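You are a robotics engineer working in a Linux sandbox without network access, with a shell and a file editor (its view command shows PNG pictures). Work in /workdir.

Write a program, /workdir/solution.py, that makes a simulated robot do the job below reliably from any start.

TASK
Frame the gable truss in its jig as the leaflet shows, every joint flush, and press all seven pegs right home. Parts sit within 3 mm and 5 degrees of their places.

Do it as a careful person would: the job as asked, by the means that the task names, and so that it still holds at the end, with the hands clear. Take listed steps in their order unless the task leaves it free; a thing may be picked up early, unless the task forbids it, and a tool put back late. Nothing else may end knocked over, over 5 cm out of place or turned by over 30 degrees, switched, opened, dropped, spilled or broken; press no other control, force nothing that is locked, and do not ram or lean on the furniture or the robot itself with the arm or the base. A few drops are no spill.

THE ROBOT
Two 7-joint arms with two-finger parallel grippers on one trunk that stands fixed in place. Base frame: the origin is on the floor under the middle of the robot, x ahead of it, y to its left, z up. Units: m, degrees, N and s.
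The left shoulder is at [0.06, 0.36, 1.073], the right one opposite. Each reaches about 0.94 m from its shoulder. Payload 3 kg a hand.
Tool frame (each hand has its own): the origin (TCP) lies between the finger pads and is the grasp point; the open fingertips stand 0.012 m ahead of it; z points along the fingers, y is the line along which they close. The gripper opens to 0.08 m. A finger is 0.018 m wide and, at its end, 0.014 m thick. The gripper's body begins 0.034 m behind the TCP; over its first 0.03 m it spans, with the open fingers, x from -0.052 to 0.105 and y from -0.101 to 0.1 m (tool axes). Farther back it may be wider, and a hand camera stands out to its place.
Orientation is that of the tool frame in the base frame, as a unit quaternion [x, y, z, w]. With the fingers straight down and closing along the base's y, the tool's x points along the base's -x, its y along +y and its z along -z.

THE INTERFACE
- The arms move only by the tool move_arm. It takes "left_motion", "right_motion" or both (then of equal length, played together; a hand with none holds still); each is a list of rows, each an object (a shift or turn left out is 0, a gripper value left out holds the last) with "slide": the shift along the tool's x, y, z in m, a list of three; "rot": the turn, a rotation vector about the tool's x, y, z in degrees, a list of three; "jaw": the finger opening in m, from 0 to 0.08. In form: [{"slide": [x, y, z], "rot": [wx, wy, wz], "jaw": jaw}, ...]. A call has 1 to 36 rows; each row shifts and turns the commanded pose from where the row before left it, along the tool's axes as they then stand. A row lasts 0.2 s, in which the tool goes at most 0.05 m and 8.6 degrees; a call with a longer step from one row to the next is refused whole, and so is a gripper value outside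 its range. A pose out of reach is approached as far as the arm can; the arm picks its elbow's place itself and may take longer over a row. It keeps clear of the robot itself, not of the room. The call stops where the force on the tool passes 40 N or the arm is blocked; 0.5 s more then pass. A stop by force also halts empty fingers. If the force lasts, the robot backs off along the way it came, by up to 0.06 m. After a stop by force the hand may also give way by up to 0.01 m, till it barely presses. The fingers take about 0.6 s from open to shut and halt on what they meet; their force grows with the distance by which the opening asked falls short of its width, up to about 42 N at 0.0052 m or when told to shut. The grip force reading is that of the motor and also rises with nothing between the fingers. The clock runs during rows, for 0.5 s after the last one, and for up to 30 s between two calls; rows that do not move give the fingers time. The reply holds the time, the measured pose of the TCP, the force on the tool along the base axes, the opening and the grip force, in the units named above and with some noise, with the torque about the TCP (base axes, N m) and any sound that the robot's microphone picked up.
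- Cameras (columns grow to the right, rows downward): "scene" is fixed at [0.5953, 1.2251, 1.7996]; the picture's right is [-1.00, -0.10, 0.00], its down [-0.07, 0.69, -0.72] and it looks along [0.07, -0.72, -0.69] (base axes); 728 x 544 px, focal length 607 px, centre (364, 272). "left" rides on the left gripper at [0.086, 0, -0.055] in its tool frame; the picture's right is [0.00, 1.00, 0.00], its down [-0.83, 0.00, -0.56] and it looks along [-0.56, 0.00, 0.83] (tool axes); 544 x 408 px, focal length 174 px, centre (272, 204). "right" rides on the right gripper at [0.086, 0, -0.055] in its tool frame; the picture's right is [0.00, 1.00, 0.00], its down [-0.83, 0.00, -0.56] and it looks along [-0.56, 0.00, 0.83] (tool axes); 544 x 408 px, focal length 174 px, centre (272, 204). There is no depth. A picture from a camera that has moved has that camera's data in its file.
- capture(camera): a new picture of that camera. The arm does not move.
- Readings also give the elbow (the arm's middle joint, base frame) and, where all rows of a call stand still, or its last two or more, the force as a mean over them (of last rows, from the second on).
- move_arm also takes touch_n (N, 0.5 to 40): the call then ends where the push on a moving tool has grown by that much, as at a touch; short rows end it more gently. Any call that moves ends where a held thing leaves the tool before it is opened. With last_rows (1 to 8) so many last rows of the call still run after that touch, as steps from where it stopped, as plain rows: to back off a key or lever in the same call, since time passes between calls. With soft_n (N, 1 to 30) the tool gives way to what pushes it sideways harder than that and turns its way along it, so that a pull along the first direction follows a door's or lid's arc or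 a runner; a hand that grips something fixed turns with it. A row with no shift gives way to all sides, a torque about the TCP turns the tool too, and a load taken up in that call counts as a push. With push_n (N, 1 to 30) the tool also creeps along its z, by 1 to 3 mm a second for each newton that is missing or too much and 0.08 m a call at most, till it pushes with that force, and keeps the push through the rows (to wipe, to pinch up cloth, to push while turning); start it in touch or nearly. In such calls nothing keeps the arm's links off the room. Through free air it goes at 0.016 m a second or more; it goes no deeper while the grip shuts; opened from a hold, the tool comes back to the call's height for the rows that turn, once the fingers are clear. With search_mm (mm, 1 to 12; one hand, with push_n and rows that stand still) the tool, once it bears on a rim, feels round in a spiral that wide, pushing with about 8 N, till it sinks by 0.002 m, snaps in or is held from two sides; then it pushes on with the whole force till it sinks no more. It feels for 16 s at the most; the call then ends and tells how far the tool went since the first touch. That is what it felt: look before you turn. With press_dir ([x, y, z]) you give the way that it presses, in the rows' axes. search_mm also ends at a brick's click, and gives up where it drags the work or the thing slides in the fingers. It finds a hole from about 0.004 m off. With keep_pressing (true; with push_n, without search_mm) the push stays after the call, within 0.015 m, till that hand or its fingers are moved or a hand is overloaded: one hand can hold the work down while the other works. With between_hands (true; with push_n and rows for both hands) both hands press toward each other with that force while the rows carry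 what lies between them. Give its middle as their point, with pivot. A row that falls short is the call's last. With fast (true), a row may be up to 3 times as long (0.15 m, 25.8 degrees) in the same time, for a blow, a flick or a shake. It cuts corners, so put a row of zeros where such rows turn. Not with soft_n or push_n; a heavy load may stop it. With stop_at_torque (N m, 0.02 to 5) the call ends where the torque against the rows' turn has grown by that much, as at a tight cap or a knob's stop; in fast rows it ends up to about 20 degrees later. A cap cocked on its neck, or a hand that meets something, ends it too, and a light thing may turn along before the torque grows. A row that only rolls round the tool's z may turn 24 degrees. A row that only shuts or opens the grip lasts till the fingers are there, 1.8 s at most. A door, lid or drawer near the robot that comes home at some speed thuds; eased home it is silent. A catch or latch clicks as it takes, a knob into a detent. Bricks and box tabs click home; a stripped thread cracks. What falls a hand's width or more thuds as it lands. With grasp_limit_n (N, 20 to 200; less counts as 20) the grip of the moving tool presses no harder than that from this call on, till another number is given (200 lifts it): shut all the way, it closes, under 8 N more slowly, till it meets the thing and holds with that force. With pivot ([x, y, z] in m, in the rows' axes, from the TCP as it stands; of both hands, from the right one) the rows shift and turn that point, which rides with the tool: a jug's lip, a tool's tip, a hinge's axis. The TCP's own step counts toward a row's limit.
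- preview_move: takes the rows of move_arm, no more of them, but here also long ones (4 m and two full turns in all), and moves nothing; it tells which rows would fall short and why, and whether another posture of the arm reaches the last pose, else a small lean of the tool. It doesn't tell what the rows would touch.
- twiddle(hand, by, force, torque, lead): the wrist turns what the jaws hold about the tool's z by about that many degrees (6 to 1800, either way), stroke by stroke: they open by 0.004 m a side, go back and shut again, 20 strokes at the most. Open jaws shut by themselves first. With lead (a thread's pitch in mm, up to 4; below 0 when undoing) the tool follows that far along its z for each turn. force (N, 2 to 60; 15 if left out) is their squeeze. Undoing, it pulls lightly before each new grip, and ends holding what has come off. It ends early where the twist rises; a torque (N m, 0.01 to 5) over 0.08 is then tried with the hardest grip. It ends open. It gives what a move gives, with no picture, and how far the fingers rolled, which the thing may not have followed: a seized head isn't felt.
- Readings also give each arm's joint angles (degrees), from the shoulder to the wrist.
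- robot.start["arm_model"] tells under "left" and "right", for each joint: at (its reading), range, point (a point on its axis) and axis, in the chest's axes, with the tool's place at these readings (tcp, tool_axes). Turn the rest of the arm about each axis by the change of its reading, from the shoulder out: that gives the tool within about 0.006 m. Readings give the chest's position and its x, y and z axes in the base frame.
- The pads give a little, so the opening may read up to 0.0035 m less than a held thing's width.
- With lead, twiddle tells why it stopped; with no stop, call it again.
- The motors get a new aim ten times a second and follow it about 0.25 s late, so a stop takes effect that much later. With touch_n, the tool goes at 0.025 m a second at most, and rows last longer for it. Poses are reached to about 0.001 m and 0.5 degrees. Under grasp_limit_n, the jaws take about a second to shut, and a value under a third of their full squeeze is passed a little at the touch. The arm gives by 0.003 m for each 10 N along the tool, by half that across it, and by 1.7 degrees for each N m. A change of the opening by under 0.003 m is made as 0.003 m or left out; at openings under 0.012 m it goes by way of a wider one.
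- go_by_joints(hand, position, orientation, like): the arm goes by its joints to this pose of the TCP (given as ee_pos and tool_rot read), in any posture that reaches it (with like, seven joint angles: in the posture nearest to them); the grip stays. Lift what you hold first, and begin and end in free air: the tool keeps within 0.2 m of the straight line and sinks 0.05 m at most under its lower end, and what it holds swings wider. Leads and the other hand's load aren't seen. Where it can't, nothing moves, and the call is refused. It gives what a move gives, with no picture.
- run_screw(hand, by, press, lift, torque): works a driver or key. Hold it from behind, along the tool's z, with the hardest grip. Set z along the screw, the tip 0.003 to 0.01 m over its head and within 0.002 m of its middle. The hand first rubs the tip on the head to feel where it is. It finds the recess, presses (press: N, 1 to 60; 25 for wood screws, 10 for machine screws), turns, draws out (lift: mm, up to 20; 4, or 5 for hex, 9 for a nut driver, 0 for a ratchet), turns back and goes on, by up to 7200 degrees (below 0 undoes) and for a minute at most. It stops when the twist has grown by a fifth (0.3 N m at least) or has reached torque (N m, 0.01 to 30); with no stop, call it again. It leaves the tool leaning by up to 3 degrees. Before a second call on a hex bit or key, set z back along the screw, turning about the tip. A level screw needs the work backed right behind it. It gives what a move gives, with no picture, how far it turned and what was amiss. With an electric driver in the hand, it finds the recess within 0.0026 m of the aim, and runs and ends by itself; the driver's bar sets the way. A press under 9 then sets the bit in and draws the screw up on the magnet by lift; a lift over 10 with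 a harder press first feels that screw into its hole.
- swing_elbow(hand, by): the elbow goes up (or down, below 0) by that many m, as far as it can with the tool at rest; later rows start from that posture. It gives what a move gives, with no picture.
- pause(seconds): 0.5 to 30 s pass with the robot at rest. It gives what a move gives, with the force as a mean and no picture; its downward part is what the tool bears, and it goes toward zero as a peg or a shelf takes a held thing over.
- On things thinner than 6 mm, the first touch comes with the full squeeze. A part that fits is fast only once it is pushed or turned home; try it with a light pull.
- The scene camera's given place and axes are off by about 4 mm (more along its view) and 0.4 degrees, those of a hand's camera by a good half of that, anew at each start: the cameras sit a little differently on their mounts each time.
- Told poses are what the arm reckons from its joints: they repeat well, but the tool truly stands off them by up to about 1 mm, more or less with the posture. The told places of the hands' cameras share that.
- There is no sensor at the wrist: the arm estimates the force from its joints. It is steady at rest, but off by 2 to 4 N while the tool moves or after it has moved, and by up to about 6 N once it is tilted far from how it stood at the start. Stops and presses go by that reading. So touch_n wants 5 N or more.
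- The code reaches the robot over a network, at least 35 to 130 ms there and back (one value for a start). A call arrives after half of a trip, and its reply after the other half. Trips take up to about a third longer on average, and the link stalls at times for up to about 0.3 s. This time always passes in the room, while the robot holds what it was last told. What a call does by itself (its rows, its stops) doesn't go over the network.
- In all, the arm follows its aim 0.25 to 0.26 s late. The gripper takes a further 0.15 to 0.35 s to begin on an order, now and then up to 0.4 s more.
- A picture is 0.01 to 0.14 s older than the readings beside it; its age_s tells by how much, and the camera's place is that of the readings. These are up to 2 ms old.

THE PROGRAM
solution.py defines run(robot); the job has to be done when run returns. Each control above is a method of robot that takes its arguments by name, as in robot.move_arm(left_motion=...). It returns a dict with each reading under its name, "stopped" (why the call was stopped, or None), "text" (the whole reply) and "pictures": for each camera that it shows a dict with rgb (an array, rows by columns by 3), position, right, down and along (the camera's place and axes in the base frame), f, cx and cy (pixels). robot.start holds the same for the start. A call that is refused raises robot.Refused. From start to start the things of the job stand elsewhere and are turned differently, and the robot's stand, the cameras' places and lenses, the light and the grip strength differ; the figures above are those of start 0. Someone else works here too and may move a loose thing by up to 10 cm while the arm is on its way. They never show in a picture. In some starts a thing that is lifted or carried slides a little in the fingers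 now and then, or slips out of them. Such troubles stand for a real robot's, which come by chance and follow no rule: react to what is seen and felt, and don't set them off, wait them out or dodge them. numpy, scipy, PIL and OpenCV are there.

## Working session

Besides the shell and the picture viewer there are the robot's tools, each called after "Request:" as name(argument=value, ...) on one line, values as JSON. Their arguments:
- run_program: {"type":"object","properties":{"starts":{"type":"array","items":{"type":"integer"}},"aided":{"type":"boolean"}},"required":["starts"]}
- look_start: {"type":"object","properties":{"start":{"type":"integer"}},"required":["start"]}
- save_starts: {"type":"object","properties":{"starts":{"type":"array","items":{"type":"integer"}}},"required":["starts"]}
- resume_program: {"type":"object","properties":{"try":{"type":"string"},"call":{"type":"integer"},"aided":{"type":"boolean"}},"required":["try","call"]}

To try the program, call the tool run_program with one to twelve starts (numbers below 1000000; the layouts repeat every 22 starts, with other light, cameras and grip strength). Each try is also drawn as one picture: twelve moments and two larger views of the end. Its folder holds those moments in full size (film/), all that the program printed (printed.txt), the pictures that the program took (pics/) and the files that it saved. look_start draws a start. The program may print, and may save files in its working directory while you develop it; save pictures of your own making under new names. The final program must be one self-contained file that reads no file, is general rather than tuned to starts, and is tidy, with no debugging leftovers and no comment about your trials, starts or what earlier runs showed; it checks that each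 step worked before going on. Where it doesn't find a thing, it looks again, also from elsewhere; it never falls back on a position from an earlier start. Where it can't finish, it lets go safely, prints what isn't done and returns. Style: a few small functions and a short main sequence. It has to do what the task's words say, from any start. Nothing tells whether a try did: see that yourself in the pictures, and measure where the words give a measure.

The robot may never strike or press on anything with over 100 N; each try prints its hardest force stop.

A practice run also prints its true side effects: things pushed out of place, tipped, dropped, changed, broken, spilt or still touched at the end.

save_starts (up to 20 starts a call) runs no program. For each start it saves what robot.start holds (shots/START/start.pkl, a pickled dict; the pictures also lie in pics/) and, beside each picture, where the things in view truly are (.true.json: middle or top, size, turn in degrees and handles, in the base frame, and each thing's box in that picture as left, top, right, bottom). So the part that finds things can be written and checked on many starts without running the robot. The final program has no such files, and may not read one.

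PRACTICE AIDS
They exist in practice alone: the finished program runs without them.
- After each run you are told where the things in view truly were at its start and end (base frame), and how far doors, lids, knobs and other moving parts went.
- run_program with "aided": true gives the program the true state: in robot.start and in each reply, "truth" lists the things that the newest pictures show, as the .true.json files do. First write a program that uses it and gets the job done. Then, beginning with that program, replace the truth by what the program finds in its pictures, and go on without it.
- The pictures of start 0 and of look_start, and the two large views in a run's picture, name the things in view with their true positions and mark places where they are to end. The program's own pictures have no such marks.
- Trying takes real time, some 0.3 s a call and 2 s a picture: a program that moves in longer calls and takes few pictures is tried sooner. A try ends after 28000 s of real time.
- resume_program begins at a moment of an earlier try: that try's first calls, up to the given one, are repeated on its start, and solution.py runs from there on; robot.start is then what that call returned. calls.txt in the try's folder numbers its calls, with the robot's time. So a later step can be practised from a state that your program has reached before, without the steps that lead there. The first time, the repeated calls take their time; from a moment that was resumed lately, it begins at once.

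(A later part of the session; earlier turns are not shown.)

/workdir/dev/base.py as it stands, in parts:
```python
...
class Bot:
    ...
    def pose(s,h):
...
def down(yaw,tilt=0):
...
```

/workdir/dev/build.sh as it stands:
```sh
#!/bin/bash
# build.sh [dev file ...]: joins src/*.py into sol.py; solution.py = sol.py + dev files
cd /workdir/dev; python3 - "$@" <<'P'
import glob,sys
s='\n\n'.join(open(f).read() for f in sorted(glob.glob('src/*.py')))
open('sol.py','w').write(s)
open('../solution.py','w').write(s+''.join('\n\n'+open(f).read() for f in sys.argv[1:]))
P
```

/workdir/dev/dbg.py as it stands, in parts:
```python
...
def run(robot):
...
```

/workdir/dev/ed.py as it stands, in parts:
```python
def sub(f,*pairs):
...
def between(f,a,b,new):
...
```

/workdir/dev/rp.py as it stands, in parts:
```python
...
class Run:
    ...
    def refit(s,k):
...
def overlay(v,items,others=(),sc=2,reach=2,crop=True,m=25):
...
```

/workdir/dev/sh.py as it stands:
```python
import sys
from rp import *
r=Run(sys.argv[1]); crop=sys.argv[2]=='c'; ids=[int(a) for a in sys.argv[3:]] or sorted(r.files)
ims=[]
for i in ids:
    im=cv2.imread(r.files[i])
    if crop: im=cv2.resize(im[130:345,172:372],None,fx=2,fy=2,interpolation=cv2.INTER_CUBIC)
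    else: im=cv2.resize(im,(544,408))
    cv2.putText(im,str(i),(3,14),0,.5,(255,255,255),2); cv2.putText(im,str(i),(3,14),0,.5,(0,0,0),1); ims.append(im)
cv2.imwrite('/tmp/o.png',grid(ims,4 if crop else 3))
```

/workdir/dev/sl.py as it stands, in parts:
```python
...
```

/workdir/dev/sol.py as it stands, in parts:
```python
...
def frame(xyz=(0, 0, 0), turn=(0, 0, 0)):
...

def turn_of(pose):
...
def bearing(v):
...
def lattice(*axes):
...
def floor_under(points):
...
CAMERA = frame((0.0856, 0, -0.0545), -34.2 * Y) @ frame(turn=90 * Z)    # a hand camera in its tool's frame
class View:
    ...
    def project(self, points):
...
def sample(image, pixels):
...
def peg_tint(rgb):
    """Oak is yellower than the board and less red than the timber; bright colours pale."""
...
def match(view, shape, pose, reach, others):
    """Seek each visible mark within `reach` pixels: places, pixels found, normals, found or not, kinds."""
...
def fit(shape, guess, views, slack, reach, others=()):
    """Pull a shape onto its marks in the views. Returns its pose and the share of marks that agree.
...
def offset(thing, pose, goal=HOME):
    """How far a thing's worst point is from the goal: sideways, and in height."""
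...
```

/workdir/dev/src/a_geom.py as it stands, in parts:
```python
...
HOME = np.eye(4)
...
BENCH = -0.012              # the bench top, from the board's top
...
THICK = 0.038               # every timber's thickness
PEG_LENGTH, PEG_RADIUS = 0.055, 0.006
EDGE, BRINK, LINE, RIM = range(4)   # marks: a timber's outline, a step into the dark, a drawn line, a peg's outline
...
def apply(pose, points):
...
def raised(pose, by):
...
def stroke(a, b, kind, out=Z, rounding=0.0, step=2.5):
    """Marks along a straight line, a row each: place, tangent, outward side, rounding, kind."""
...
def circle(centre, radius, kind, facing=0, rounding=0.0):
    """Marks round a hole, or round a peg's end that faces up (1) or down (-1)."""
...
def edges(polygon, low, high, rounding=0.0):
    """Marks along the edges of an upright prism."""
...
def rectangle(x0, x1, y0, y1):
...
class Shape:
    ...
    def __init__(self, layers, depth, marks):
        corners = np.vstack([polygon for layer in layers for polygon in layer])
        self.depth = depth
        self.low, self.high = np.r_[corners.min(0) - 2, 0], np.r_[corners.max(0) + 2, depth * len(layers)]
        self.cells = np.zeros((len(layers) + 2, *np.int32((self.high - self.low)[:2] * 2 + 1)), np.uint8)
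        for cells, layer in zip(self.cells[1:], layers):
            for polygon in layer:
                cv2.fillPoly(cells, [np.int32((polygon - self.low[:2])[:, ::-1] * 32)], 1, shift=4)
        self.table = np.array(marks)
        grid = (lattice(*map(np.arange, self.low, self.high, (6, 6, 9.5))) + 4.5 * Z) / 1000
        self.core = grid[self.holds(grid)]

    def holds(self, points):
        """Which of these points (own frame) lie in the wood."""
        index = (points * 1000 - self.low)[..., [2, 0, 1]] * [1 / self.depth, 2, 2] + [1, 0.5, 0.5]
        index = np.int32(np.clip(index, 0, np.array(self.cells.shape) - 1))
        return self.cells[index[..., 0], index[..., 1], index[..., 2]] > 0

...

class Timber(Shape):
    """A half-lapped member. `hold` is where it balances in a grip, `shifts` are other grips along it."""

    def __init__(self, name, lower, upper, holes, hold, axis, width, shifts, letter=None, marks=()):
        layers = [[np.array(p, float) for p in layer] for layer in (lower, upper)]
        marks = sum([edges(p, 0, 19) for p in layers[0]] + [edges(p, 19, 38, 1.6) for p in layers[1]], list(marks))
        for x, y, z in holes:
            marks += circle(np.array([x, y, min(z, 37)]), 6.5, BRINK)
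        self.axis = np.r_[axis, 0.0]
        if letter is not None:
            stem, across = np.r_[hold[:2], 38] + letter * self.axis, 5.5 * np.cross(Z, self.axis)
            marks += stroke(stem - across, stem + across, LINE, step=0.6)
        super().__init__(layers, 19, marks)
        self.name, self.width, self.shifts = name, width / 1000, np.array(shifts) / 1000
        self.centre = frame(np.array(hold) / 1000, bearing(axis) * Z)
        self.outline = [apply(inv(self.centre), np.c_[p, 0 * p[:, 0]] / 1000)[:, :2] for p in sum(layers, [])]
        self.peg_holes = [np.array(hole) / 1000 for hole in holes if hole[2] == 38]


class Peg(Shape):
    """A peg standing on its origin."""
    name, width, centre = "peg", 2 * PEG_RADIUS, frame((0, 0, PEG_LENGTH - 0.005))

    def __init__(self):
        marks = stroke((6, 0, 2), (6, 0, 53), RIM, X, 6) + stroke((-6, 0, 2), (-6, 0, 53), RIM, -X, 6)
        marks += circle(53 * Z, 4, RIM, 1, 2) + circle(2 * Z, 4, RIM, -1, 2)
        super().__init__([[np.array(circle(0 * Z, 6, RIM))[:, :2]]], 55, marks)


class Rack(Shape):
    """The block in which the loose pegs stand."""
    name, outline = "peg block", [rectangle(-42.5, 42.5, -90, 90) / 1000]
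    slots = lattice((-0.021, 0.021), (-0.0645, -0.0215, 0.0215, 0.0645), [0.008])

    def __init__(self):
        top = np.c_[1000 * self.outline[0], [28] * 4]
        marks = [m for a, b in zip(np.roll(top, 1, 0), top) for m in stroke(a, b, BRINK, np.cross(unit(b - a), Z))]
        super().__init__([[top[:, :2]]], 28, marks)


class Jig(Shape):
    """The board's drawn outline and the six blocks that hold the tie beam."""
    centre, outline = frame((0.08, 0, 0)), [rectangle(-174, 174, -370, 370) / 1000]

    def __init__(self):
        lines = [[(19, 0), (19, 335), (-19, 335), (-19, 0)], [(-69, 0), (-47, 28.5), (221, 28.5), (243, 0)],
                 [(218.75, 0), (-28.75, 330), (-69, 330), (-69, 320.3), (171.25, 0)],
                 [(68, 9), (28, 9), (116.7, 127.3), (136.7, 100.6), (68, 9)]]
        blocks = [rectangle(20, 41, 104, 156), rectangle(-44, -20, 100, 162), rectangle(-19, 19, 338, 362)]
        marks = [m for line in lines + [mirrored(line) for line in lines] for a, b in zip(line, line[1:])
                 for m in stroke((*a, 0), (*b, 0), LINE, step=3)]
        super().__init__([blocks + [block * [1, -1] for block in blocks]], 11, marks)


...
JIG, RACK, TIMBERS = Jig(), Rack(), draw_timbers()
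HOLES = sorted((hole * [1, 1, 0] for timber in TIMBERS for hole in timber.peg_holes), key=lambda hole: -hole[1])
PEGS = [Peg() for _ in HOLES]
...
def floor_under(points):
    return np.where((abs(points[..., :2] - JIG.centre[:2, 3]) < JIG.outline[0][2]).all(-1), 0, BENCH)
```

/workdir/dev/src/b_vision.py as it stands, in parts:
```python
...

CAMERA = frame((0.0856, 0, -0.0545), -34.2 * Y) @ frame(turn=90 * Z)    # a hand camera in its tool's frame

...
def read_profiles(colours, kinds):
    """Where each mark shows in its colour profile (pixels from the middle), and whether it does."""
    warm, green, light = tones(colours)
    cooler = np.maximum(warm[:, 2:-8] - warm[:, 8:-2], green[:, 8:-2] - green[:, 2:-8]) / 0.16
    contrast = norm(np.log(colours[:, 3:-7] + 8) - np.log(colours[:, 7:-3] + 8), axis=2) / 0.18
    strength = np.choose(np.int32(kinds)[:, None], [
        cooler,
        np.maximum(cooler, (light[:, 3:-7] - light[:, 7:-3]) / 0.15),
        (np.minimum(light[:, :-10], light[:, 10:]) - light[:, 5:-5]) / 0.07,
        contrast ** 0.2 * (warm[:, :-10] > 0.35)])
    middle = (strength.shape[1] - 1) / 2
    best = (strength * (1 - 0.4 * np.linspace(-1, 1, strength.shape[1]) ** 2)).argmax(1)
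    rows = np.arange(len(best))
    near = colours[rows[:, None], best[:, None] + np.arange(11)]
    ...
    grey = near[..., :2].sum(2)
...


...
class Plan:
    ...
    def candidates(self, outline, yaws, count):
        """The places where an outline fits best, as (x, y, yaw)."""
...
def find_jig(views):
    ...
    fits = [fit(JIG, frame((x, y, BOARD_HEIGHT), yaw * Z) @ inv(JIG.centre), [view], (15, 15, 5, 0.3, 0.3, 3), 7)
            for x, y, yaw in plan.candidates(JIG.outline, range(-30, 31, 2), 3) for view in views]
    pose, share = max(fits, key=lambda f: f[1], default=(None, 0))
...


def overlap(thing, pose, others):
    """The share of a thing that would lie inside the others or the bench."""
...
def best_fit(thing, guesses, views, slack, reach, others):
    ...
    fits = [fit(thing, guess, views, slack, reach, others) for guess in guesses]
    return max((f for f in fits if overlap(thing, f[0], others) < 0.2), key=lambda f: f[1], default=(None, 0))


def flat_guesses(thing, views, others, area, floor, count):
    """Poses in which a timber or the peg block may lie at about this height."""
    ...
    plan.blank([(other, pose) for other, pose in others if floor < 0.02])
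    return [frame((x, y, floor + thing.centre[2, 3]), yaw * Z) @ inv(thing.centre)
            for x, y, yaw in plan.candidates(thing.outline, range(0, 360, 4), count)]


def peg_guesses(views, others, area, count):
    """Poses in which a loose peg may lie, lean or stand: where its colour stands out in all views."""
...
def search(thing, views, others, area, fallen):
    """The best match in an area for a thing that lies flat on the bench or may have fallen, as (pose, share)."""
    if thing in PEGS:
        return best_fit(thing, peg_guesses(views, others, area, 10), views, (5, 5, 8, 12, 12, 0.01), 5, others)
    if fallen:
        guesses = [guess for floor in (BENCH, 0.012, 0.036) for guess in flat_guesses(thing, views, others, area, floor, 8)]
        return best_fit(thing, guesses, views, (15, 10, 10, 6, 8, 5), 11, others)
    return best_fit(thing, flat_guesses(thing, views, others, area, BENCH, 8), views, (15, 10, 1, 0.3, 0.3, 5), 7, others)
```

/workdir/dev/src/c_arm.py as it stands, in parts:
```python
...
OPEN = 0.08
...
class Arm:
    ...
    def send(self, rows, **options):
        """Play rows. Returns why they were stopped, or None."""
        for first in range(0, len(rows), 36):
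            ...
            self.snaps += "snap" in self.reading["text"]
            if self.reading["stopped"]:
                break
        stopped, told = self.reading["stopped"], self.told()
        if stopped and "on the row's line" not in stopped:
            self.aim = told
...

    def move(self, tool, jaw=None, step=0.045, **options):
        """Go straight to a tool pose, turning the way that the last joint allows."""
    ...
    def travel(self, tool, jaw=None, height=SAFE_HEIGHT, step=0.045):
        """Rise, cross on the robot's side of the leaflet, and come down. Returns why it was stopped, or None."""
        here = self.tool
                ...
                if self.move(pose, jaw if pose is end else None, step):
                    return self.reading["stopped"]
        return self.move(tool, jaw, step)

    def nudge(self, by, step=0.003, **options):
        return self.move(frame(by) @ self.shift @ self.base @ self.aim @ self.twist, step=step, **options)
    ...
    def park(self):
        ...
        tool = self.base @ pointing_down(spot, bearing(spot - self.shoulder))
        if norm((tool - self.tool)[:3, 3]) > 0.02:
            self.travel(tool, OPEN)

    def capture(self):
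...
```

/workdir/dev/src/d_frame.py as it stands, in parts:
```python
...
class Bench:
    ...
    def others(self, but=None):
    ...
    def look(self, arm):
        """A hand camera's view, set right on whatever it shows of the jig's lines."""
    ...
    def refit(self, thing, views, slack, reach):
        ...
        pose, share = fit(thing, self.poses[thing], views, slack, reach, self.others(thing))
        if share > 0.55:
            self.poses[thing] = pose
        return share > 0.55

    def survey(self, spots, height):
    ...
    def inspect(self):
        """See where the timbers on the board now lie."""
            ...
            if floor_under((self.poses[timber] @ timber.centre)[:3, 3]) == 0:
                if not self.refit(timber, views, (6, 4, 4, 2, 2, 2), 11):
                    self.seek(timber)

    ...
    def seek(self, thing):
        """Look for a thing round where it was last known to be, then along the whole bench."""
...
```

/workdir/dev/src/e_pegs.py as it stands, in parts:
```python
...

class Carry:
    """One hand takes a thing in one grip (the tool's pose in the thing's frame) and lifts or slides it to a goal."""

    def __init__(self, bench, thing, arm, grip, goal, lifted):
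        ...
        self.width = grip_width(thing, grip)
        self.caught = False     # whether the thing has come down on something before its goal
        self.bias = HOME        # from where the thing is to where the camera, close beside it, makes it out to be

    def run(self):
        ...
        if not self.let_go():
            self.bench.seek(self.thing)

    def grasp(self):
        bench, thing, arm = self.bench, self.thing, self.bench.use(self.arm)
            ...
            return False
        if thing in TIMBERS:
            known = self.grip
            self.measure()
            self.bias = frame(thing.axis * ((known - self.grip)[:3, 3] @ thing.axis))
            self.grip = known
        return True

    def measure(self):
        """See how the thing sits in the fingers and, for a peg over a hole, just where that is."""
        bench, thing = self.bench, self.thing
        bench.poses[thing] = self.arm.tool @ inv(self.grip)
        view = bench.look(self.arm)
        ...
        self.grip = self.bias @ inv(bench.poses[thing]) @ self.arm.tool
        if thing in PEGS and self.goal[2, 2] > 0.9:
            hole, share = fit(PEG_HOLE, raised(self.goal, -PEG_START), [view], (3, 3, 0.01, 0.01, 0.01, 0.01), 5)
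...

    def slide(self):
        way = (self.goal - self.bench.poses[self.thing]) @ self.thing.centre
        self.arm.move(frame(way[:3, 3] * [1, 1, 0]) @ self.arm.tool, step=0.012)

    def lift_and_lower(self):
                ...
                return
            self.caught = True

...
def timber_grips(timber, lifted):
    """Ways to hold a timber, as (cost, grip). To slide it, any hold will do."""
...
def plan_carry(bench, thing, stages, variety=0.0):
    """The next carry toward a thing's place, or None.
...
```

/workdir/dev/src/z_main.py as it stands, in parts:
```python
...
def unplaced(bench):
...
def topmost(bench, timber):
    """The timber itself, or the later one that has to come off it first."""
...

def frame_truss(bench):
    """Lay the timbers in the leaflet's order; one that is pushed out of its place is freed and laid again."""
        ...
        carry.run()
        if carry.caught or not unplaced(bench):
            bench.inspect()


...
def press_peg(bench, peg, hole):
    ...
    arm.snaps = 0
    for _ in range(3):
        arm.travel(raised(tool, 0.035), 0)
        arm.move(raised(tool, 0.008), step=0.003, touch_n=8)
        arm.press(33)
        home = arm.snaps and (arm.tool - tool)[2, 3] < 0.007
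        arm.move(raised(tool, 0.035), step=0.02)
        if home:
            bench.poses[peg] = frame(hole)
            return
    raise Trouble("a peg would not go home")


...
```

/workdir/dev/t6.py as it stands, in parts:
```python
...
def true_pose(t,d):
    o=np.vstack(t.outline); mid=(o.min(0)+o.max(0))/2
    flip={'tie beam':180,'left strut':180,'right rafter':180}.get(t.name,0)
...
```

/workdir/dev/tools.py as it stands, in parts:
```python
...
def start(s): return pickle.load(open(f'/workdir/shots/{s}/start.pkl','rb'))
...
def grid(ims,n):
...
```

```bash
cd /workdir/dev; cat > t23.py <<'E'
from rp import *
import sys,re
np.set_printoptions(precision=2)
rows={}
for n in sys.argv[1:]:
    r=Run(n)
    for k,f in enumerate(r.fits):
        if f[0] in('peg','Jig','hole'): continue
        if f[3][2]==.05: m=k
        if f[3][:3]==(2,2,5):
            sh,g,vs,slack,reach,oth,p=r.refit(k)
            if abs((p@sh.centre-sh.centre)[2,3]-floor_under((p@sh.centre)[:3,3]))>.004: continue
            if 'rafter' in sh.name and offset(sh,p)[0]<.01: continue
            fl=lambda P:frame((P@sh.centre)[:3,3]*[1,1,0]+Z*(floor_under((P@sh.centre)[:3,3])+sh.centre[2,3]),bearing((P@sh.centre)[:3,0])*Z)@inv(sh.centre)
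            q,s=fit(sh,fl(g),vs,(2,2,.02,.02,.02,1),reach,oth)
            d=inv(fl(g)@sh.centre)@q@sh.centre      # result against what the grip foretold
            a=r.refit(m); b=r.refit(m+1); (pa,sa),(pb,sb)=fit(*a[:6]),fit(*b[:6]); pm=pb if sb>sa+.08 else pa; v=a[2][0]
            tool=v.pose@inv(CAMERA@r.arms['right' in r.files[v.id]][1]); G=inv(pm@sh.centre)@tool
            gyaw=(bearing(G[:3,1])-90+90)%180-90
            rows.setdefault(sh.name[-4:],[]).append((gyaw,turn_of(d)[2],G[1,3]*1000,d[1,3]*1000))
for k,v in rows.items():
    v=np.array(v); print(k,len(v),'rms',np.sqrt((v**2).mean(0)),'if mechanical: yaw rms %.2f across %.2f'%(np.sqrt(((v[:,1]-v[:,0])**2).mean()),np.sqrt(((v[:,3]-v[:,2])**2).mean())))
    print(v.T)
E
python3 t23.py 17.0 17.1 17.5 17.6 17.8 17.9 17.10 17.11 17.12 17.18
```

```text
beam 11 rms [0.07 0.07 0.21 0.14] if mechanical: yaw rms 0.05 across 0.24
[[ 0.05 -0.06  0.09  0.17  0.08 -0.01 -0.06  0.01 -0.02  0.06 -0.  ]
 [ 0.03 -0.05  0.09  0.13  0.06 -0.01  0.03 -0.04 -0.01  0.06 -0.1 ]
 [-0.51 -0.1   0.07  0.21  0.26 -0.11  0.14 -0.14  0.11 -0.03  0.1 ]
 [ 0.    0.05  0.17  0.06 -0.14 -0.19 -0.11 -0.06 -0.02 -0.08  0.31]]
post 16 rms [0.19 0.2  0.22 0.44] if mechanical: yaw rms 0.20 across 0.38
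[[ 0.01 -0.36  0.13 -0.16 -0.01 -0.   -0.28 -0.35 -0.29 -0.2  -0.07 -0.15  0.21 -0.06 -0.03  0.07]
 [-0.02 -0.23  0.22 -0.41  0.02  0.52 -0.15 -0.09 -0.09  0.03  0.15  0.01  0.17  0.06  0.02 -0.05]
 [-0.41 -0.26  0.11  0.09  0.34  0.23  0.23  0.25  0.26  0.27 -0.23 -0.12  0.15  0.06  0.07  0.1 ]
 [-0.2  -0.11  0.25 -0.24  0.18  1.62  0.07  0.28  0.18  0.14  0.06 -0.15  0.18 -0.06  0.16  0.06]]
trut 48 rms [0.17 0.26 0.24 0.34] if mechanical: yaw rms 0.20 across 0.30
[[-0.01  0.03  0.05 -0.01  0.1  -0.06 -0.06  0.18  0.09  0.05  0.02  0.09 -0.18 -0.48 -0.22  0.04 -0.21 -0.33  0.12 -0.01  0.02 -0.33 -0.17  0.24 -0.14 -0.2  -0.   -0.08 -0.14
  -0.14 -0.26  0.03  0.13  0.08  0.19 -0.03 -0.01 -0.1   0.1  -0.06 -0.14  0.06 -0.23 -0.19 -0.11  0.11  0.41 -0.2 ]
 [-0.04  0.18 -0.08  0.3   0.19 -0.05 -0.29  0.17  0.08  0.09  0.02  0.02 -0.06 -0.67 -0.3   0.02  0.22 -0.39  0.75 -0.33  0.1  -0.25  0.04  0.37 -0.17 -0.25  0.01  0.25  0.07
  -0.14 -0.15  0.06  0.15  0.23  0.29  0.01  0.15  0.32  0.14  0.34 -0.05  0.63 -0.16 -0.23 -0.06  0.4   0.32 -0.12]
 [ 0.71 -0.03  0.29  0.07  0.09  0.19 -0.06  0.37 -0.12 -0.37  0.57  0.35 -0.2  -0.42  0.05  0.19 -0.56  0.01  0.43 -0.06 -0.13 -0.23 -0.   -0.07  0.14  0.12  0.09  0.02 -0.15
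  -0.06 -0.26 -0.09 -0.06 -0.02  0.1  -0.12 -0.09  0.25 -0.04  0.21 -0.05  0.03 -0.21 -0.12 -0.11  0.18 -0.24 -0.12]
 [ 0.55 -0.24 -0.28  0.16 -0.09  0.4   0.14  0.18  0.13 -0.47  0.26  0.22 -0.04 -0.54 -0.27 -0.08 -0.16  0.04  0.77  0.09  0.07 -0.43 -0.28  0.19 -0.18 -0.51 -0.15  0.06 -0.66
   0.09 -0.19 -0.06  0.02  0.01 -1.11 -0.27 -0.    0.36 -0.08  0.03  0.   -0.18 -0.41 -0.16 -0.49  0.61  0.07 -0.23]]
fter 17 rms [0.07 0.15 0.15 0.41] if mechanical: yaw rms 0.12 across 0.40
[[-0.12 -0.04  0.04 -0.06  0.11 -0.01 -0.09 -0.13 -0.03  0.05 -0.01 -0.05 -0.08  0.14 -0.05 -0.02 -0.03]
 [-0.09 -0.13 -0.1  -0.02  0.08 -0.34 -0.17  0.08 -0.11  0.12 -0.01 -0.16 -0.12  0.31  0.02  0.04 -0.09]
 [ 0.46  0.16  0.15 -0.06  0.17  0.12 -0.08 -0.1  -0.19 -0.05  0.05  0.    0.01 -0.02  0.01  0.04  0.18]
 [ 0.34  0.13 -0.08 -0.86  0.15  0.12 -0.07  0.03  0.03 -1.11 -0.67  0.28  0.2   0.    0.11  0.39 -0.05]]
```

```bash
cd /workdir/dev; cat > t24.py <<'E'
import re,glob,sys,numpy as np
for d in sorted(glob.glob('/workdir/runs/01[57]_*')):
    n=0; out=[]; prev=None
    for l in open(d+'/log.txt'):
        if l.startswith('>> plan_carry'): n=0; prev=None; rec=[]
        m=re.match(r'\s+fit#(\d+) \S+ ([a-z ]+) \[(\d+)\] ([\d.]+) d \[(.*?)\] \[(.*?)\]',l)
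        if m and m[2] not in('hole',):
            cur=(m[3],float(m[4]),np.array(m[5].split(),float),np.array(m[6].split(),float))
            if prev and prev[0]==cur[0]:
                n+=1; w=cur if cur[1]>prev[1]+.08 else prev
                if n==(1 if m[2]=='peg' else 2) and (abs(w[2][0])>1.2 or abs(w[2][2])>1.6 or abs(w[3][1])>1.5):
                    print(d[-11:],m[2],m[3],'fast %.2f'%prev[1],prev[2][[0,2]],prev[3][1],'slid %.2f'%cur[1],cur[2][[0,2]],cur[3][1])
            prev=cur
E
python3 t24.py | grep -v peg; python3 t24.py | grep peg | head -40
```

```text
/017_start0 right rafter 167 fast 0.85 [-1.2 -0. ] 0.57 slid 1.00 [ 1.5 -1.2] 0.11
/017_start1 king post 71 fast 0.58 [ 0.1 -0. ] -0.6 slid 0.76 [ 0.2 -2.3] 1.1
/017_start1 left strut 89 fast 0.86 [-0.6 -0. ] 0.65 slid 0.98 [ 1.3 -1.1] 0.13
017_start10 left rafter 148 fast 1.00 [ 0.6 -0. ] -1.61 slid 1.00 [ 1.1 -1.3] -0.11
017_start11 right strut 249 fast 0.89 [ 1.3 -0. ] -0.99 slid 0.89 [ 1.4 -0.3] -0.74
017_start11 left rafter 266 fast 0.28 [-0.9 -0. ] 14.72 slid 0.67 [ -5.1 -15.4] 2.34
017_start12 king post 80 fast 0.45 [-0.1  0. ] -0.64 slid 0.99 [0.1 2.9] -2.92
017_start12 right strut 413 fast 0.69 [-0.  0.] -0.39 slid 0.94 [-1.6  0.8] -0.81
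017_start18 king post 100 fast 0.46 [-0.4  0. ] 0.73 slid 0.97 [-0.3  4.2] -2.67
017_start18 left strut 120 fast 0.87 [-2. -0.] 1.32 slid 1.00 [ 1.3 -1.8] 0.31
/017_start6 left strut 106 fast 0.90 [-0.3 -0. ] 0.76 slid 1.00 [ 1.4 -0.9] 0.35
/017_start8 right strut 132 fast 0.68 [ 0.5 -0. ] -1.18 slid 0.94 [ 2.1 -1.3] 0.01
/017_start8 right strut 182 fast 0.82 [-1.7  0. ] 1.34 slid 1.00 [-1.9  1.1] 0.08
/017_start8 left strut 255 fast 0.00 [ 0.1 -0. ] -8.31 slid 0.00 [14.3 -6. ] -8.75
/017_start9 king post 80 fast 0.52 [ 0.1 -0. ] -0.93 slid 0.96 [-0.  -1.9] 0.55
/017_start9 left strut 98 fast 0.91 [-0.7 -0. ] 0.1 slid 1.00 [ 2.  -1.6] -0.34
/017_start9 right rafter 209 fast 1.00 [ 0.5 -0. ] -1.75 slid 1.00 [ 1.5 -1.5] 0.03
/017_start0 peg 191 fast 1.00 [0.7 0. ] -2.16 slid 1.00 [ 3.2 -1.2] -0.15
/017_start0 peg 234 fast 1.00 [-0.3 -0. ] -1.51 slid 1.00 [ 2.3 -1.5] 0.3
/017_start0 peg 281 fast 1.00 [-0. -0.] -2.49 slid 1.00 [ 2.8 -1.6] -0.47
/017_start0 peg 352 fast 1.00 [ 0. -0.] -2.18 slid 1.00 [ 3.3 -1.8] 0.16
/017_start0 peg 368 fast 0.79 [0.1 0. ] -3.26 slid 1.00 [1.4 2.2] 2.67
/017_start0 peg 426 fast 1.00 [-0.6 -0. ] -1.88 slid 1.00 [ 2.2 -1.7] 0.0
/017_start1 peg 241 fast 0.65 [ 0.1 -0. ] -0.55 slid 1.00 [3.8 2.5] -0.79
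/017_start1 peg 293 fast 0.93 [ 0.2 -0. ] -6.48 slid 1.00 [3.  2.8] 2.14
017_start12 peg 669 fast 0.90 [0.3 0. ] -5.71 slid 0.96 [3.3 1. ] -0.07
017_start12 peg 705 fast 0.89 [0.2 0. ] -2.47 slid 0.96 [3.6 0.7] 3.78
017_start12 peg 732 fast 1.00 [-0.1 -0. ] -2.58 slid 1.00 [ 1.7 -1. ] -1.29
017_start12 peg 748 fast 0.78 [0.5 0. ] -1.53 slid 0.78 [0.6 0. ] -1.34
017_start12 peg 775 fast 1.00 [-0.3 -0. ] -1.77 slid 1.00 [ 1.3 -1. ] -0.61
017_start12 peg 840 fast 1.00 [-0.1 -0. ] -1.69 slid 1.00 [ 1.6 -0.9] -0.49
017_start12 peg 872 fast 1.00 [0.2 0. ] -2.0 slid 1.00 [ 1.6 -0.8] -0.96
017_start18 peg 266 fast 1.00 [-0.2 -0. ] -1.73 slid 1.00 [ 1.2 -0.8] -0.76
017_start18 peg 343 fast 0.83 [0.2 0. ] -5.31 slid 1.00 [3.5 1.8] 2.33
/017_start5 peg 331 fast 0.90 [-0.2 -0. ] -0.87 slid 1.00 [ 0.5 -2. ] -1.82
/017_start5 peg 402 fast 0.74 [ 0.1 -0. ] -0.37 slid 0.88 [ 0.  -3.6] -3.55
/017_start5 peg 459 fast 1.00 [-0.9 -0. ] -1.96 slid 1.00 [ 0.3 -0.8] -1.22
/017_start9 peg 241 fast 1.00 [0.7 0. ] -1.77 slid 1.00 [ 1.7 -0.4] -0.87
/017_start9 peg 284 fast 1.00 [-0.8 -0. ] -1.72 slid 1.00 [ 1.1 -1.6] -0.73
/017_start9 peg 300 fast 1.00 [-0.6 -0. ] -2.54 slid 1.00 [ 3.2 -2.5] -0.27
/017_start9 peg 372 fast 1.00 [-0.3 -0. ] -1.9 slid 1.00 [ 1.5 -1.1] -0.62
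/017_start9 peg 416 fast 1.00 [-0.4 -0. ] -1.99 slid 1.00 [ 1.8 -1.3] -0.54
/017_start9 peg 477 fast 1.00 [0.3 0. ] -1.96 slid 1.00 [ 2.6 -1.2] -0.3
/017_start9 peg 506 fast 1.00 [-0.3 -0. ] -1.92 slid 1.00 [ 1.7 -1.2] -0.57
```

```bash
cd /workdir/dev; cp -r src src_v2; python3 - <<'E'
from ed import *
sub('src/a_geom.py',
'''.all(-1), 0, BENCH)
''','''.all(-1), 0, BENCH)


def levelled(timber, pose):
    """The nearest pose in which a timber lies flat on the board or the bench."""
    middle = pose @ timber.centre
    height = floor_under(middle[:3, 3]) + timber.centre[2, 3]
    return frame((*middle[:2, 3], height), bearing(middle[:3, 0]) * Z) @ inv(timber.centre)
''')
sub('src/d_frame.py',
'''        if share > 0.55:
            self.poses[thing] = pose
        return share > 0.55
''','''        if share < 0.55:
            return False
        if thing in TIMBERS and apply(pose - levelled(thing, pose), thing.core)[:, 2].max() < 0.006:
            pose, _ = fit(thing, levelled(thing, pose), views, (3, 3, 0.02, 0.02, 0.02, 1), 7, self.others(thing))
        self.poses[thing] = pose
        return True
''',
"(6, 4, 4, 2, 2, 2), 11)","(6, 4, 4, 0.3, 0.3, 2), 11)")
sub('src/e_pegs.py',
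'''        self.bias = HOME        # from where the thing is to where the camera, close beside it, makes it out to be
''','',
'''        if thing in TIMBERS:
            known = self.grip
            self.measure()
            self.bias = frame(thing.axis * ((known - self.grip)[:3, 3] @ thing.axis))
            self.grip = known
        return True
''','''        self.grip = self.grip @ frame((inv(tool) @ arm.tool)[:3, 3] * [1, 0, 1])
        return True
''',
'''        way = (self.goal - self.bench.poses[self.thing]) @ self.thing.centre
        self.arm.move(frame(way[:3, 3] * [1, 1, 0]) @ self.arm.tool, step=0.012)
''','''        tool = self.goal @ self.grip
        self.arm.move(raised(tool, (self.arm.tool - tool)[2, 3]), step=0.012)
''')
between('src/e_pegs.py','        bench, thing = self.bench, self.thing\n        bench.poses[thing] = self.arm.tool','        if thing in PEGS and self.goal[2, 2]','''        bench, thing, arm = self.bench, self.thing, self.arm
        bench.poses[thing] = arm.tool @ inv(self.grip)
        view = bench.look(arm)
        (fast, fast_share), (slid, slid_share) = (
            fit(thing, arm.tool @ inv(self.grip), [view], (along, 1, down, 0.7, 5, 1 if thing in TIMBERS else 0.01),
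                reach, bench.others(thing)) for along, down, reach in ((1, 0.05, 7), (6, 4, 16)))
        if max(fast_share, slid_share) > 0.55:
            seen = inv(slid if slid_share > fast_share + 0.08 else fast) @ arm.tool
            self.grip = slipped(thing, self.grip, seen) if thing in TIMBERS else seen
''')
sub('src/e_pegs.py','''class Carry:''','''def slipped(timber, grip, seen):
    """The grip after what has plainly slid or tipped; the rest is known better than a view so close shows it."""
    shift, pitch = (seen - grip)[:3, 3], turn_of(inv(grip) @ seen)[1]
    along = shift @ timber.axis
    return (frame(shift * Z + along * (abs(along) > 0.003) * timber.axis) @ grip
            @ frame(turn=pitch * (abs(pitch) > 2) * Y))


class Carry:''')
sub('src/z_main.py','''def frame_truss(bench):''','''def true_up(bench):
    """Slide a timber that lies a little off right onto its lines, unless a later one already holds it there."""
    for timber in TIMBERS[:4]:
        sideways, height = offset(timber, bench.poses[timber])
        if 0.0014 < sideways < 0.012 and height < 0.004 and topmost(bench, timber) in unplaced(bench) + [timber]:
            carry = plan_carry(bench, timber, [([HOME], timber_grips(timber, False), False)])
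            if carry:
                carry.run()


def frame_truss(bench):''',
'''        if carry.caught or not unplaced(bench):
            bench.inspect()
''','''        if carry.disturbed or not unplaced(bench):
            bench.inspect()
        true_up(bench)
''')
sub('src/e_pegs.py','''        self.caught = False     # whether the thing has come down on something before its goal
''','''        self.disturbed = False  # whether the thing has come down on something, or fallen onto the board
''','self.caught = True','self.disturbed = True',
'''            self.bench.seek(self.thing)
''','''            self.bench.seek(self.thing)
            self.disturbed |= floor_under(apply(self.bench.poses[self.thing], self.thing.core)).max() == 0
''')
sub('src/c_arm.py','''            if self.reading["stopped"]:
                break
        stopped, told = self.reading["stopped"], self.told()
''','''            stopped = self.reading["stopped"] or "out of reach" * ("out of reach" in self.reading["text"])
            if stopped:
                break
        told = self.told()
''','Returns why they were stopped, or None.','Returns why they were stopped, if they were.',
'''come down. Returns why it was stopped, or None.''','''come down.''',
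'''                    return self.reading["stopped"]
        return self.move(tool, jaw, step)
''','''                    return
        self.move(tool, jaw, step)
''',
'''        if norm((tool - self.tool)[:3, 3]) > 0.02:
            self.travel(tool, OPEN)
''','''        for _ in range(3):
            if norm((tool - self.tool)[:3, 3]) < 0.02:
                return
            self.travel(tool, OPEN)
        turn = Rotation.from_matrix((inv(self.base) @ tool)[:3, :3])
        self.reading = self.robot.go_by_joints(hand=self.side, position=spot.tolist(), orientation=turn.as_quat().tolist(),
                                               like=self.robot.start[self.side + "_joint angles"])
        self.aim = self.told()
''')
sub('src/b_vision.py','''axis=2) / 0.18
''','''axis=2) / 0.18
    contrast = np.maximum(contrast, (green[:, 2:-8] - green[:, 8:-2]) / YEL)
''')
E
sed -i 's/^CAMERA = /YEL=0.08\nCAMERA = /' src/b_vision.py; ./build.sh dbg.py
cat > t25.py <<'E'
from rp import *
import sys,sol
res={}
for n in sys.argv[1:]:
    r=Run(n)
    for k,f in enumerate(r.fits):
        if f[0]=='peg' and f[3][:3]==(2,2,5):
            sh,g,vs,slack,reach,oth,p=r.refit(k); row=[]
            for y in (99,.1,.07):
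                sol.YEL=y; row.append(fit(sh,g,vs,slack,reach,oth)[1])
                row.append(max(fit(sh,frame(d)@g,vs,slack,reach,oth)[1] for d in (.035*Y,-.035*Y,.045*X,-.045*X)))
            res.setdefault(n,[]).append(row)
    v=np.array(res[n])*100; print(n,len(v),'true min',v[:,::2].min(0),'mean',v[:,::2].mean(0),'false max',v[:,1::2].max(0))
E
python3 t25.py 17.0 17.1 17.5 17.9 17.12 17.18 15.2 15.7
```

```text
17.0 11 true min [60.  64.4 69.8] mean [88.7 92.5 94.1] false max [59.  59.  64.1]
17.1 7 true min [56.4 65.9 85.4] mean [79.5 91.7 94.5] false max [64.3 64.3 66.7]
17.5 7 true min [52.4 74.4 76.7] mean [70.2 86.2 87.2] false max [57.9 55.1 58. ]
17.9 13 true min [71.7 71.7 71.7] mean [82.4 91.5 93.9] false max [52.6 52.6 52.6]
17.12 10 true min [62.5 72.5 74.4] mean [77.5 86.1 89.7] false max [53.8 50.  53.8]
17.18 7 true min [81.1 81.1 92.3] mean [91.7 94.  96.7] false max [50. 50. 50.]
15.2 7 true min [62.5 86.8 86.8] mean [83.  93.  94.4] false max [47.6 50.  50. ]
15.7 10 true min [74.4 77.8 77.8] mean [88.8 93.4 95. ] false max [55.8 58.1 60.5]
```

```bash
cd /workdir/dev; cat > t26.py <<'E'
from rp import *
import sys,sol
sol.YEL=.07
T=[];F=[]
def tint(v,P):
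    c=sample(v.rgb,v.project(apply(P,lattice([0],[0],np.linspace(.028,.052,8)) if P[2,2]>0 else lattice([0],[0],np.linspace(.003,.027,8)))))
    return peg_tint(c).mean()
for n in sys.argv[1:]:
    r=Run(n)
    for k,f in enumerate(r.fits):
        if f[0]=='peg' and f[3][:3]==(2,2,5):
            sh,g,vs,slack,reach,oth,p=r.refit(k); q,s=fit(sh,g,vs,slack,reach,oth); T.append((s,tint(vs[0],q),min(apply(q,[0*Z,.055*Z])[:,2])*1000))
            for d in (.035*Y,-.035*Y,.045*X,-.045*X):
                q,s=fit(sh,frame(d)@g,vs,slack,reach,oth); F.append((s,tint(vs[0],q)))
np.set_printoptions(precision=2)
T=np.array(T);F=np.array(F)
print(np.percentile(T,[0,5,25,50,100],axis=0).T); print(F[F[:,0]>.5].T)
E
python3 t26.py 17.0 17.1 17.5 17.9 17.12 17.18 15.2 15.7
```

```text
[[ 0.7   0.77  0.92  0.95  1.  ]
 [-0.88 -0.77 -0.09  0.36  0.78]
 [10.94 13.   13.64 14.22 27.78]]
[[ 0.6   0.52  0.64  0.55  0.67  0.54  0.58  0.53  0.54  0.6 ]
 [-0.95 -0.99 -0.71 -0.83 -0.99  0.43 -0.98 -0.89 -0.02 -0.26]]
```

```bash
cd /workdir/dev; sed -i '/^YEL=/d; s| / YEL)| / 0.07)|' src/b_vision.py; ./build.sh dbg.py; python3 sl.py 17.8 358 381 f | cut -c1-140; python3 sh.py 17.8 f 373 375 378 380; grep -o "left rafter middle[^;]*;" ../runs/017_start8/*.txt | head
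```

```text
358 l [104.2 422.2 96.9] w38.1 F [-0.2 -0.9 0.2]
359 l [113.5 421.7 95.1] w54.1 F [0.0 0.0 0.4]
360 l [113.8 421.7 75.7] w54.1 F [0.9 1.4 -0.8]
fit#204 LR [361] 0.89 d [-0.1 -0.2 0.1] [-0.17 0.05 -0.07] at [41.2 258.1 -12] [0.02 0.13 53.04]
362 l [113.1 421.5 55] w54.1 F [0.2 0.2 -0.3]
363 l [112.7 421.6 15.4] w54.1 F [1.2 -0.3 0.7]
364 l [113 422.1 15.9] w38.1 F [0.9 -0.4 0.5]
fit#206 LR [365] 0.95 d [0.4 -0.3 -0] [-0.04 -0.08 -0.07] at [41.4 257.9 -12.5] [-0.19 -0.11 52.75]
fit#207 LR [365] 0.97 d [0.7 -0.4 -0.4] [-0.04 0.23 -0.12] at [41.8 257.8 -12.9] [-0.06 0.18 52.71]
366 l [113.4 422.3 40.6] w38.1 F [0.4 0.5 -1.3]
367 l [114.3 422.2 92.1] w38.1 F [-0.7 0.1 -0.1]
368 l [100.1 422.5 92.5] w38.1 F [-0.2 0.4 -1.0]
369 l [87.2 315.8 92.2] w0.0 F [1.1 1.3 0.8] STOP the held thing left the tool
370 l [87.3 315.7 92.4] w43.7 F [1.1 1.2 0.7]
371 l [86.8 316.1 122] w43.7 F [0.8 0.2 -0.1]
372 l [37.8 245.7 180.4] w79.7 F [0.5 -0.3 0.7]
374 l [177.7 245.5 180.2] w79.7 F [0.7 1.0 0.8]
376 l [100 377.3 180.3] w79.7 F [0.5 1.2 1.9]
377 l [157.5 377.5 179.9] w79.7 F [0.1 0.0 0.7]
379 l [36.9 385.7 180] w79.7 F [0.2 0.3 -0.4]
>> best_fit (LR [373 375 378 380] 0.16 [-5 254.8 48.7] [0.24 -13.26 -38.1])
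381 l [-165.2 391.1 239.8] w79.7 F [-0.2 0.2 1.4]
```

View /tmp/o.png

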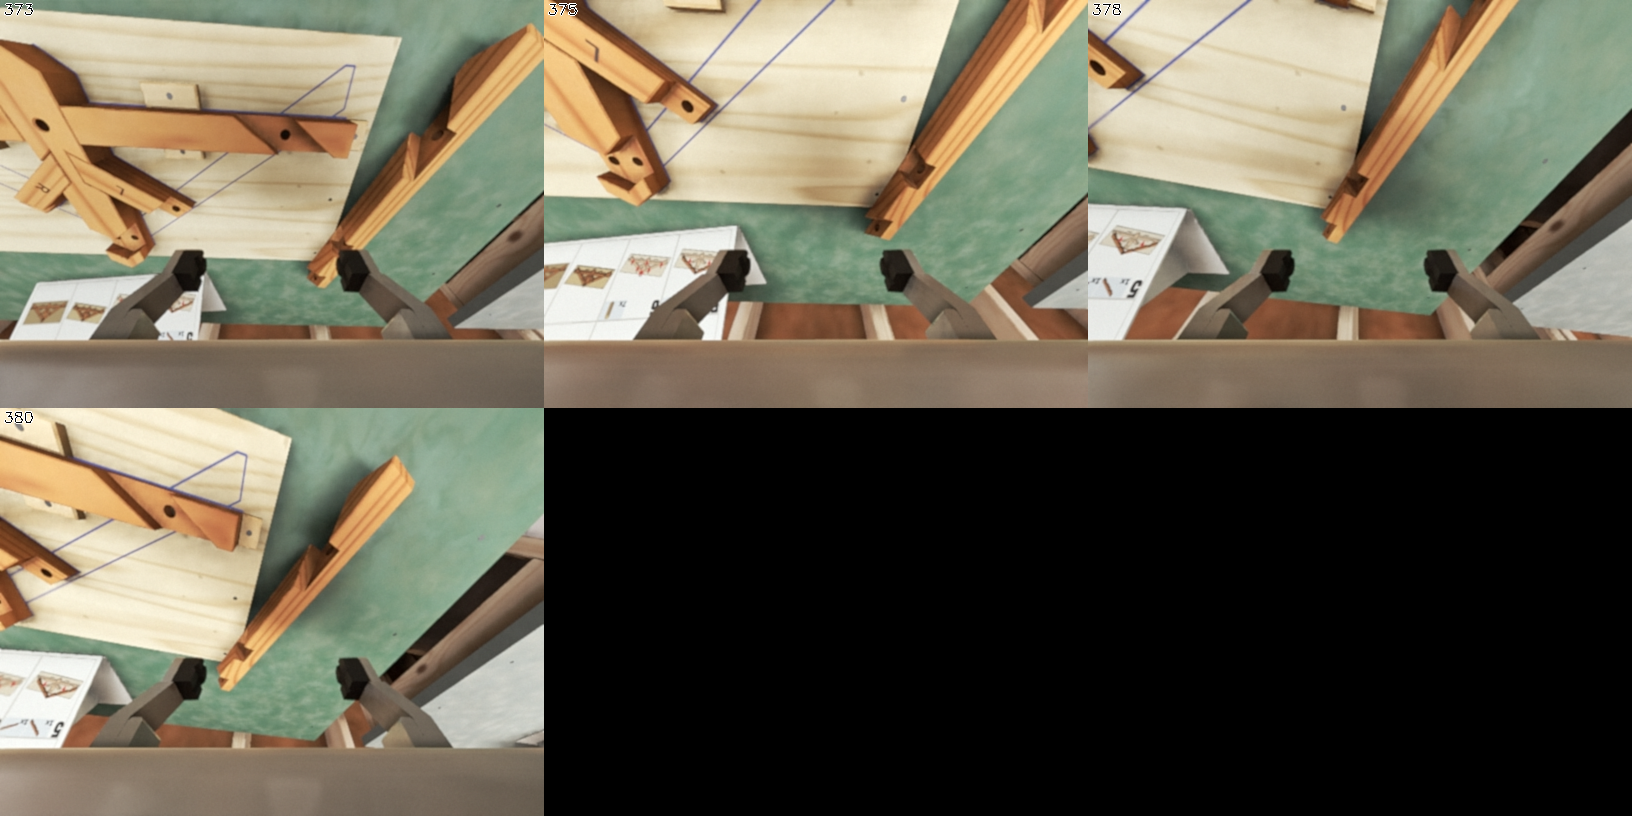

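```bash
cd /workdir/dev; python3 - <<'E'
from ed import *
between('src/a_geom.py','class Timber(Shape):','class Rack(Shape):','''class Timber(Shape):
    """A half-lapped member. `hold` is where it balances in a grip, `shifts` are other grips along it."""
    height = THICK

    def __init__(self, name, lower, upper, holes, hold, axis, width, shifts, letter=None, marks=()):
        layers = [[np.array(p, float) for p in layer] for layer in (lower, upper)]
        marks = sum([edges(p, 0, 19) for p in layers[0]] + [edges(p, 19, 38, 1.6) for p in layers[1]], list(marks))
        for x, y, z in holes:
            marks += circle(np.array([x, y, min(z, 37)]), 6.5, BRINK) + circle(np.array([x, y, z - 19]), 6.5, BRINK)
        self.axis = np.r_[axis, 0.0]
        if letter is not None:
            stem, across = np.r_[hold[:2], 38] + letter * self.axis, 5.5 * np.cross(Z, self.axis)
            marks += stroke(stem - across, stem + across, LINE, step=0.6)
        super().__init__(layers, 19, marks)
        self.name, self.width, self.shifts = name, width / 1000, np.array(shifts) / 1000
        self.centre = frame(np.array(hold) / 1000, bearing(axis) * Z)
        self.peg_holes = [np.array(hole) / 1000 for hole in holes if hole[2] == 38]
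        section = lattice((-0.008, 0.008), (-0.45 * self.width, 0.45 * self.width), (0.01, 0.03))
        self.solid = [s for s in sorted([0, *self.shifts], key=abs)
                      if self.holds(apply(inv(self.lying()), section + s * X)).all()]

    def section(self, rolls):
        """Its width and height when it has rolled by so many quarter turns."""
        return (THICK, self.width) if rolls % 2 else (self.width, THICK)

    def lying(self, rolls=0):
        middle = raised(self.centre, THICK / 2 - self.centre[2, 3])
        return frame(self.section(rolls)[1] / 2 * Z, 90 * rolls * X) @ inv(middle)

    def roll(self, pose):
        """How far it has rolled about its length, in quarter turns."""
        return bearing((pose @ self.centre)[2, [2, 1]]) / 90

    def squared(self, pose):
        """The pose into which level fingers roll it as they shut."""
        middle = inv(raised(self.lying(), -THICK / 2))
        return pose @ middle @ frame(turn=90 * (round(self.roll(pose)) - self.roll(pose)) * X) @ inv(middle)

    def levelled(self, pose):
        """The nearest pose in which it lies flat on the board or the bench."""
        lying = self.lying(round(self.roll(pose)))
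        middle = apply(pose @ inv(self.lying()), THICK / 2 * Z)
        return frame((*middle[:2], floor_under(middle)), bearing(pose[:3, :3] @ self.axis) * Z) @ lying


class Peg(Shape):
    """A peg standing on its origin."""
    name, width, height, centre = "peg", 2 * PEG_RADIUS, PEG_LENGTH, frame((0, 0, PEG_LENGTH - 0.005))

    def __init__(self):
        marks = stroke((6, 0, 2), (6, 0, 53), RIM, X, 6) + stroke((-6, 0, 2), (-6, 0, 53), RIM, -X, 6)
        marks += circle(53 * Z, 4, RIM, 1, 2) + circle(2 * Z, 4, RIM, -1, 2)
        super().__init__([[np.array(circle(0 * Z, 6, RIM))[:, :2]]], 55, marks)

    def lying(self, rolls=0):
        return frame(PEG_RADIUS * Z, 90 * Y) @ frame(-PEG_LENGTH / 2 * Z)


''')
between('src/a_geom.py','\n\ndef levelled(timber',None,'')
sub('src/a_geom.py','''        self.table = np.array(marks)
''','''        self.table = np.array(marks)
        self.prisms = [np.vstack([np.c_[polygon, np.full(len(polygon), depth * z)] for z in (i, i + 1)]) / 1000
                       for i, layer in enumerate(layers) for polygon in layer]
''','''    def holds(self, points):
''','''    def lying(self, rolls=0):
        """The pose in which it lies along x on the origin, rolled by so many quarter turns."""
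        return HOME

    def outline(self, rolls=0):
        return [cv2.convexHull(np.float32(apply(self.lying(rolls), prism)[:, :2]))[:, 0] for prism in self.prisms]

    def holds(self, points):
''','''    name, outline = "peg block", [rectangle(-42.5, 42.5, -90, 90) / 1000]
''','''    name = "peg block"
''','1000 * self.outline[0]','rectangle(-42.5, 42.5, -90, 90)',
'''    centre, outline = frame((0.08, 0, 0)), [rectangle(-174, 174, -370, 370) / 1000]''','''    centre, board = frame((0.08, 0, 0)), rectangle(-174, 174, -370, 370) / 1000''',
'JIG.outline[0][2]','JIG.board[2]')
sub('src/b_vision.py','plan.candidates(JIG.outline,','plan.candidates([JIG.board],',
'''    return max((f for f in fits if overlap(thing, f[0], others) < 0.2), key''','''    sunk = 0.55 if thing in PEGS else 0.2
    return max((f for f in fits if overlap(thing, f[0], others) < sunk), key''',
'def flat_guesses(thing, views, others, area, floor, count):','def flat_guesses(thing, views, others, area, floor, count, rolls=0):',
'''    return [frame((x, y, floor + thing.centre[2, 3]), yaw * Z) @ inv(thing.centre)
            for x, y, yaw in plan.candidates(thing.outline, range(0, 360, 4), count)]''','''    return [frame((x, y, floor), yaw * Z) @ thing.lying(rolls)
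            for x, y, yaw in plan.candidates(thing.outline(rolls), range(0, 360, 4), count)]''')
between('src/b_vision.py','''    if thing in PEGS:
        return best_fit(thing, peg_guesses''',None,'''    if thing in PEGS:
        guesses = peg_guesses(views, others, area, 10) + [frame(hole + 0.015 * Z) for hole in HOLES]
        return best_fit(thing, guesses, views, (5, 5, 8, 12, 12, 0.01), 5, others)
    best = best_fit(thing, flat_guesses(thing, views, others, area, BENCH, 8), views, (15, 10, 1, 0.3, 0.3, 5), 7, others)
    for rolls, floor in itertools.product((0, 1, -1, 2), (-0.006, 0.012, 0.036)):
        if fallen and best[1] < 0.93:
            guesses = flat_guesses(thing, views, others, area, floor, 6, rolls)
            best = max(best, best_fit(thing, guesses, views, (15, 10, 10, 8, 8, 5), 11, others), key=lambda f: f[1])
    return best
''')
sub('src/d_frame.py','pose - levelled(thing, pose)','pose - thing.levelled(pose)','fit(thing, levelled(thing, pose)','fit(thing, thing.levelled(pose)')
sub('t6.py','t.outline','t.outline()')
E
./build.sh dbg.py
cat > t27.py <<'E'
# t27.py RUN:thing:ids ... offline seek
from rp import *
import sys,sol,time
bf=sol.best_fit
def best_fit(*a):
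    o=bf(*a); print('%d'%(o[1]*100),end=' '); return o
sol.best_fit=best_fit
ALL=TIMBERS+PEGS+[RACK]; ims=[]
for a in sys.argv[1:]:
    n,t,ids=a.split(':'); r=Run(n); t=ALL[int(t)]; ids=[int(i) for i in ids.split(',')]; vs=[r.view(i) for i in ids]
    S=r.snap[max(k for k in r.snap if k<ids[-1])][1]; oth=[(ALL[i],p) for i,p in S.items() if ALL[i] is not t]
    c=[s[1][ALL.index(t)] for k,s in r.snap.items() if k<ids[-1] and ALL.index(t) in s[1]][-1]@t.centre
    for u in [t]+[t.twin]*bool(t.twin):
        t0=time.time(); p,s=search(u,vs,oth,c[:2,3]+np.array([[-.22],[.24]]),True)
        print('|',n,u.name,'%.2f'%s,p is not None and ((p@u.centre)[:3,3]*1000,u in TIMBERS and round(u.roll(p)*90),round(np.degrees(np.arcsin((p@u.centre)[2,0])))),'%.0fs'%(time.time()-t0))
        if u is t and p is not None: ims+=[overlay(v,[(t,p)],oth,1,crop=False) for v in vs[::3]]
cv2.imwrite('/tmp/o.png',grid(ims,2 if len(ims)<5 else 4))
E
grep -h best_fit ../runs/017_start5/log.txt ../runs/017_start9/log.txt ../runs/015_start7/log.txt| grep -v peg | grep -E "\[[0-9]+, [0-9]+, [0-9]+, [0-9]+\]" | cut -c1-150; python3 t27.py 17.8:4:373,375,378,380
```

```text
>> best_fit ('king post', [71, 73, 75, 77], 0.98, '[103.4 500.   14.9] [ 0.86 -0.14 -4.24]')
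>> best_fit ('left strut', [108, 110, 112, 114], 0.98, '[-170.4  490.5   15.3] [ 0.16  0.52 37.3 ]')
>> best_fit ('right strut', [108, 110, 112, 114], 0.56, '[-170.4  489.6   15.5] [  1.79  -0.71 143.39]')
>> best_fit ('right rafter', [251, 253, 257, 259], 0.96, '[ 183.6 -408.7   15.5] [  0.06  -0.23 136.28]')
>> best_fit ('left rafter', [251, 253, 257, 259], 0.81, '[ 183.7 -408.7   15.5] [   0.18    0.31 -117.49]')
>> best_fit ('left rafter', [149, 151, 153, 155], 0.99, '[146.3 414.4  15.2] [ 1.21 -0.69 54.59]')
>> best_fit ('right rafter', [149, 151, 153, 155], 0.82, '[103.6 413.8  14.2] [  2.27  -4.68 128.29]')
>> best_fit ('left strut', [108, 110, 112, 114], 0.97, '[-87.2 474.5  15.8] [ 0.52  1.06 30.89]')
15 12 12 16 55 55 17 69 69 69 14 19 49 | 17.8 left rafter 0.70 (array([109.9, 420.5,  13.3]), -95, 2) 25s
18 14 14 13 34 33 13 14 16 43 57 57 57 | 17.8 right rafter 0.57 (array([106.5, 411.2,   4.5]), 176, 2) 25s
```

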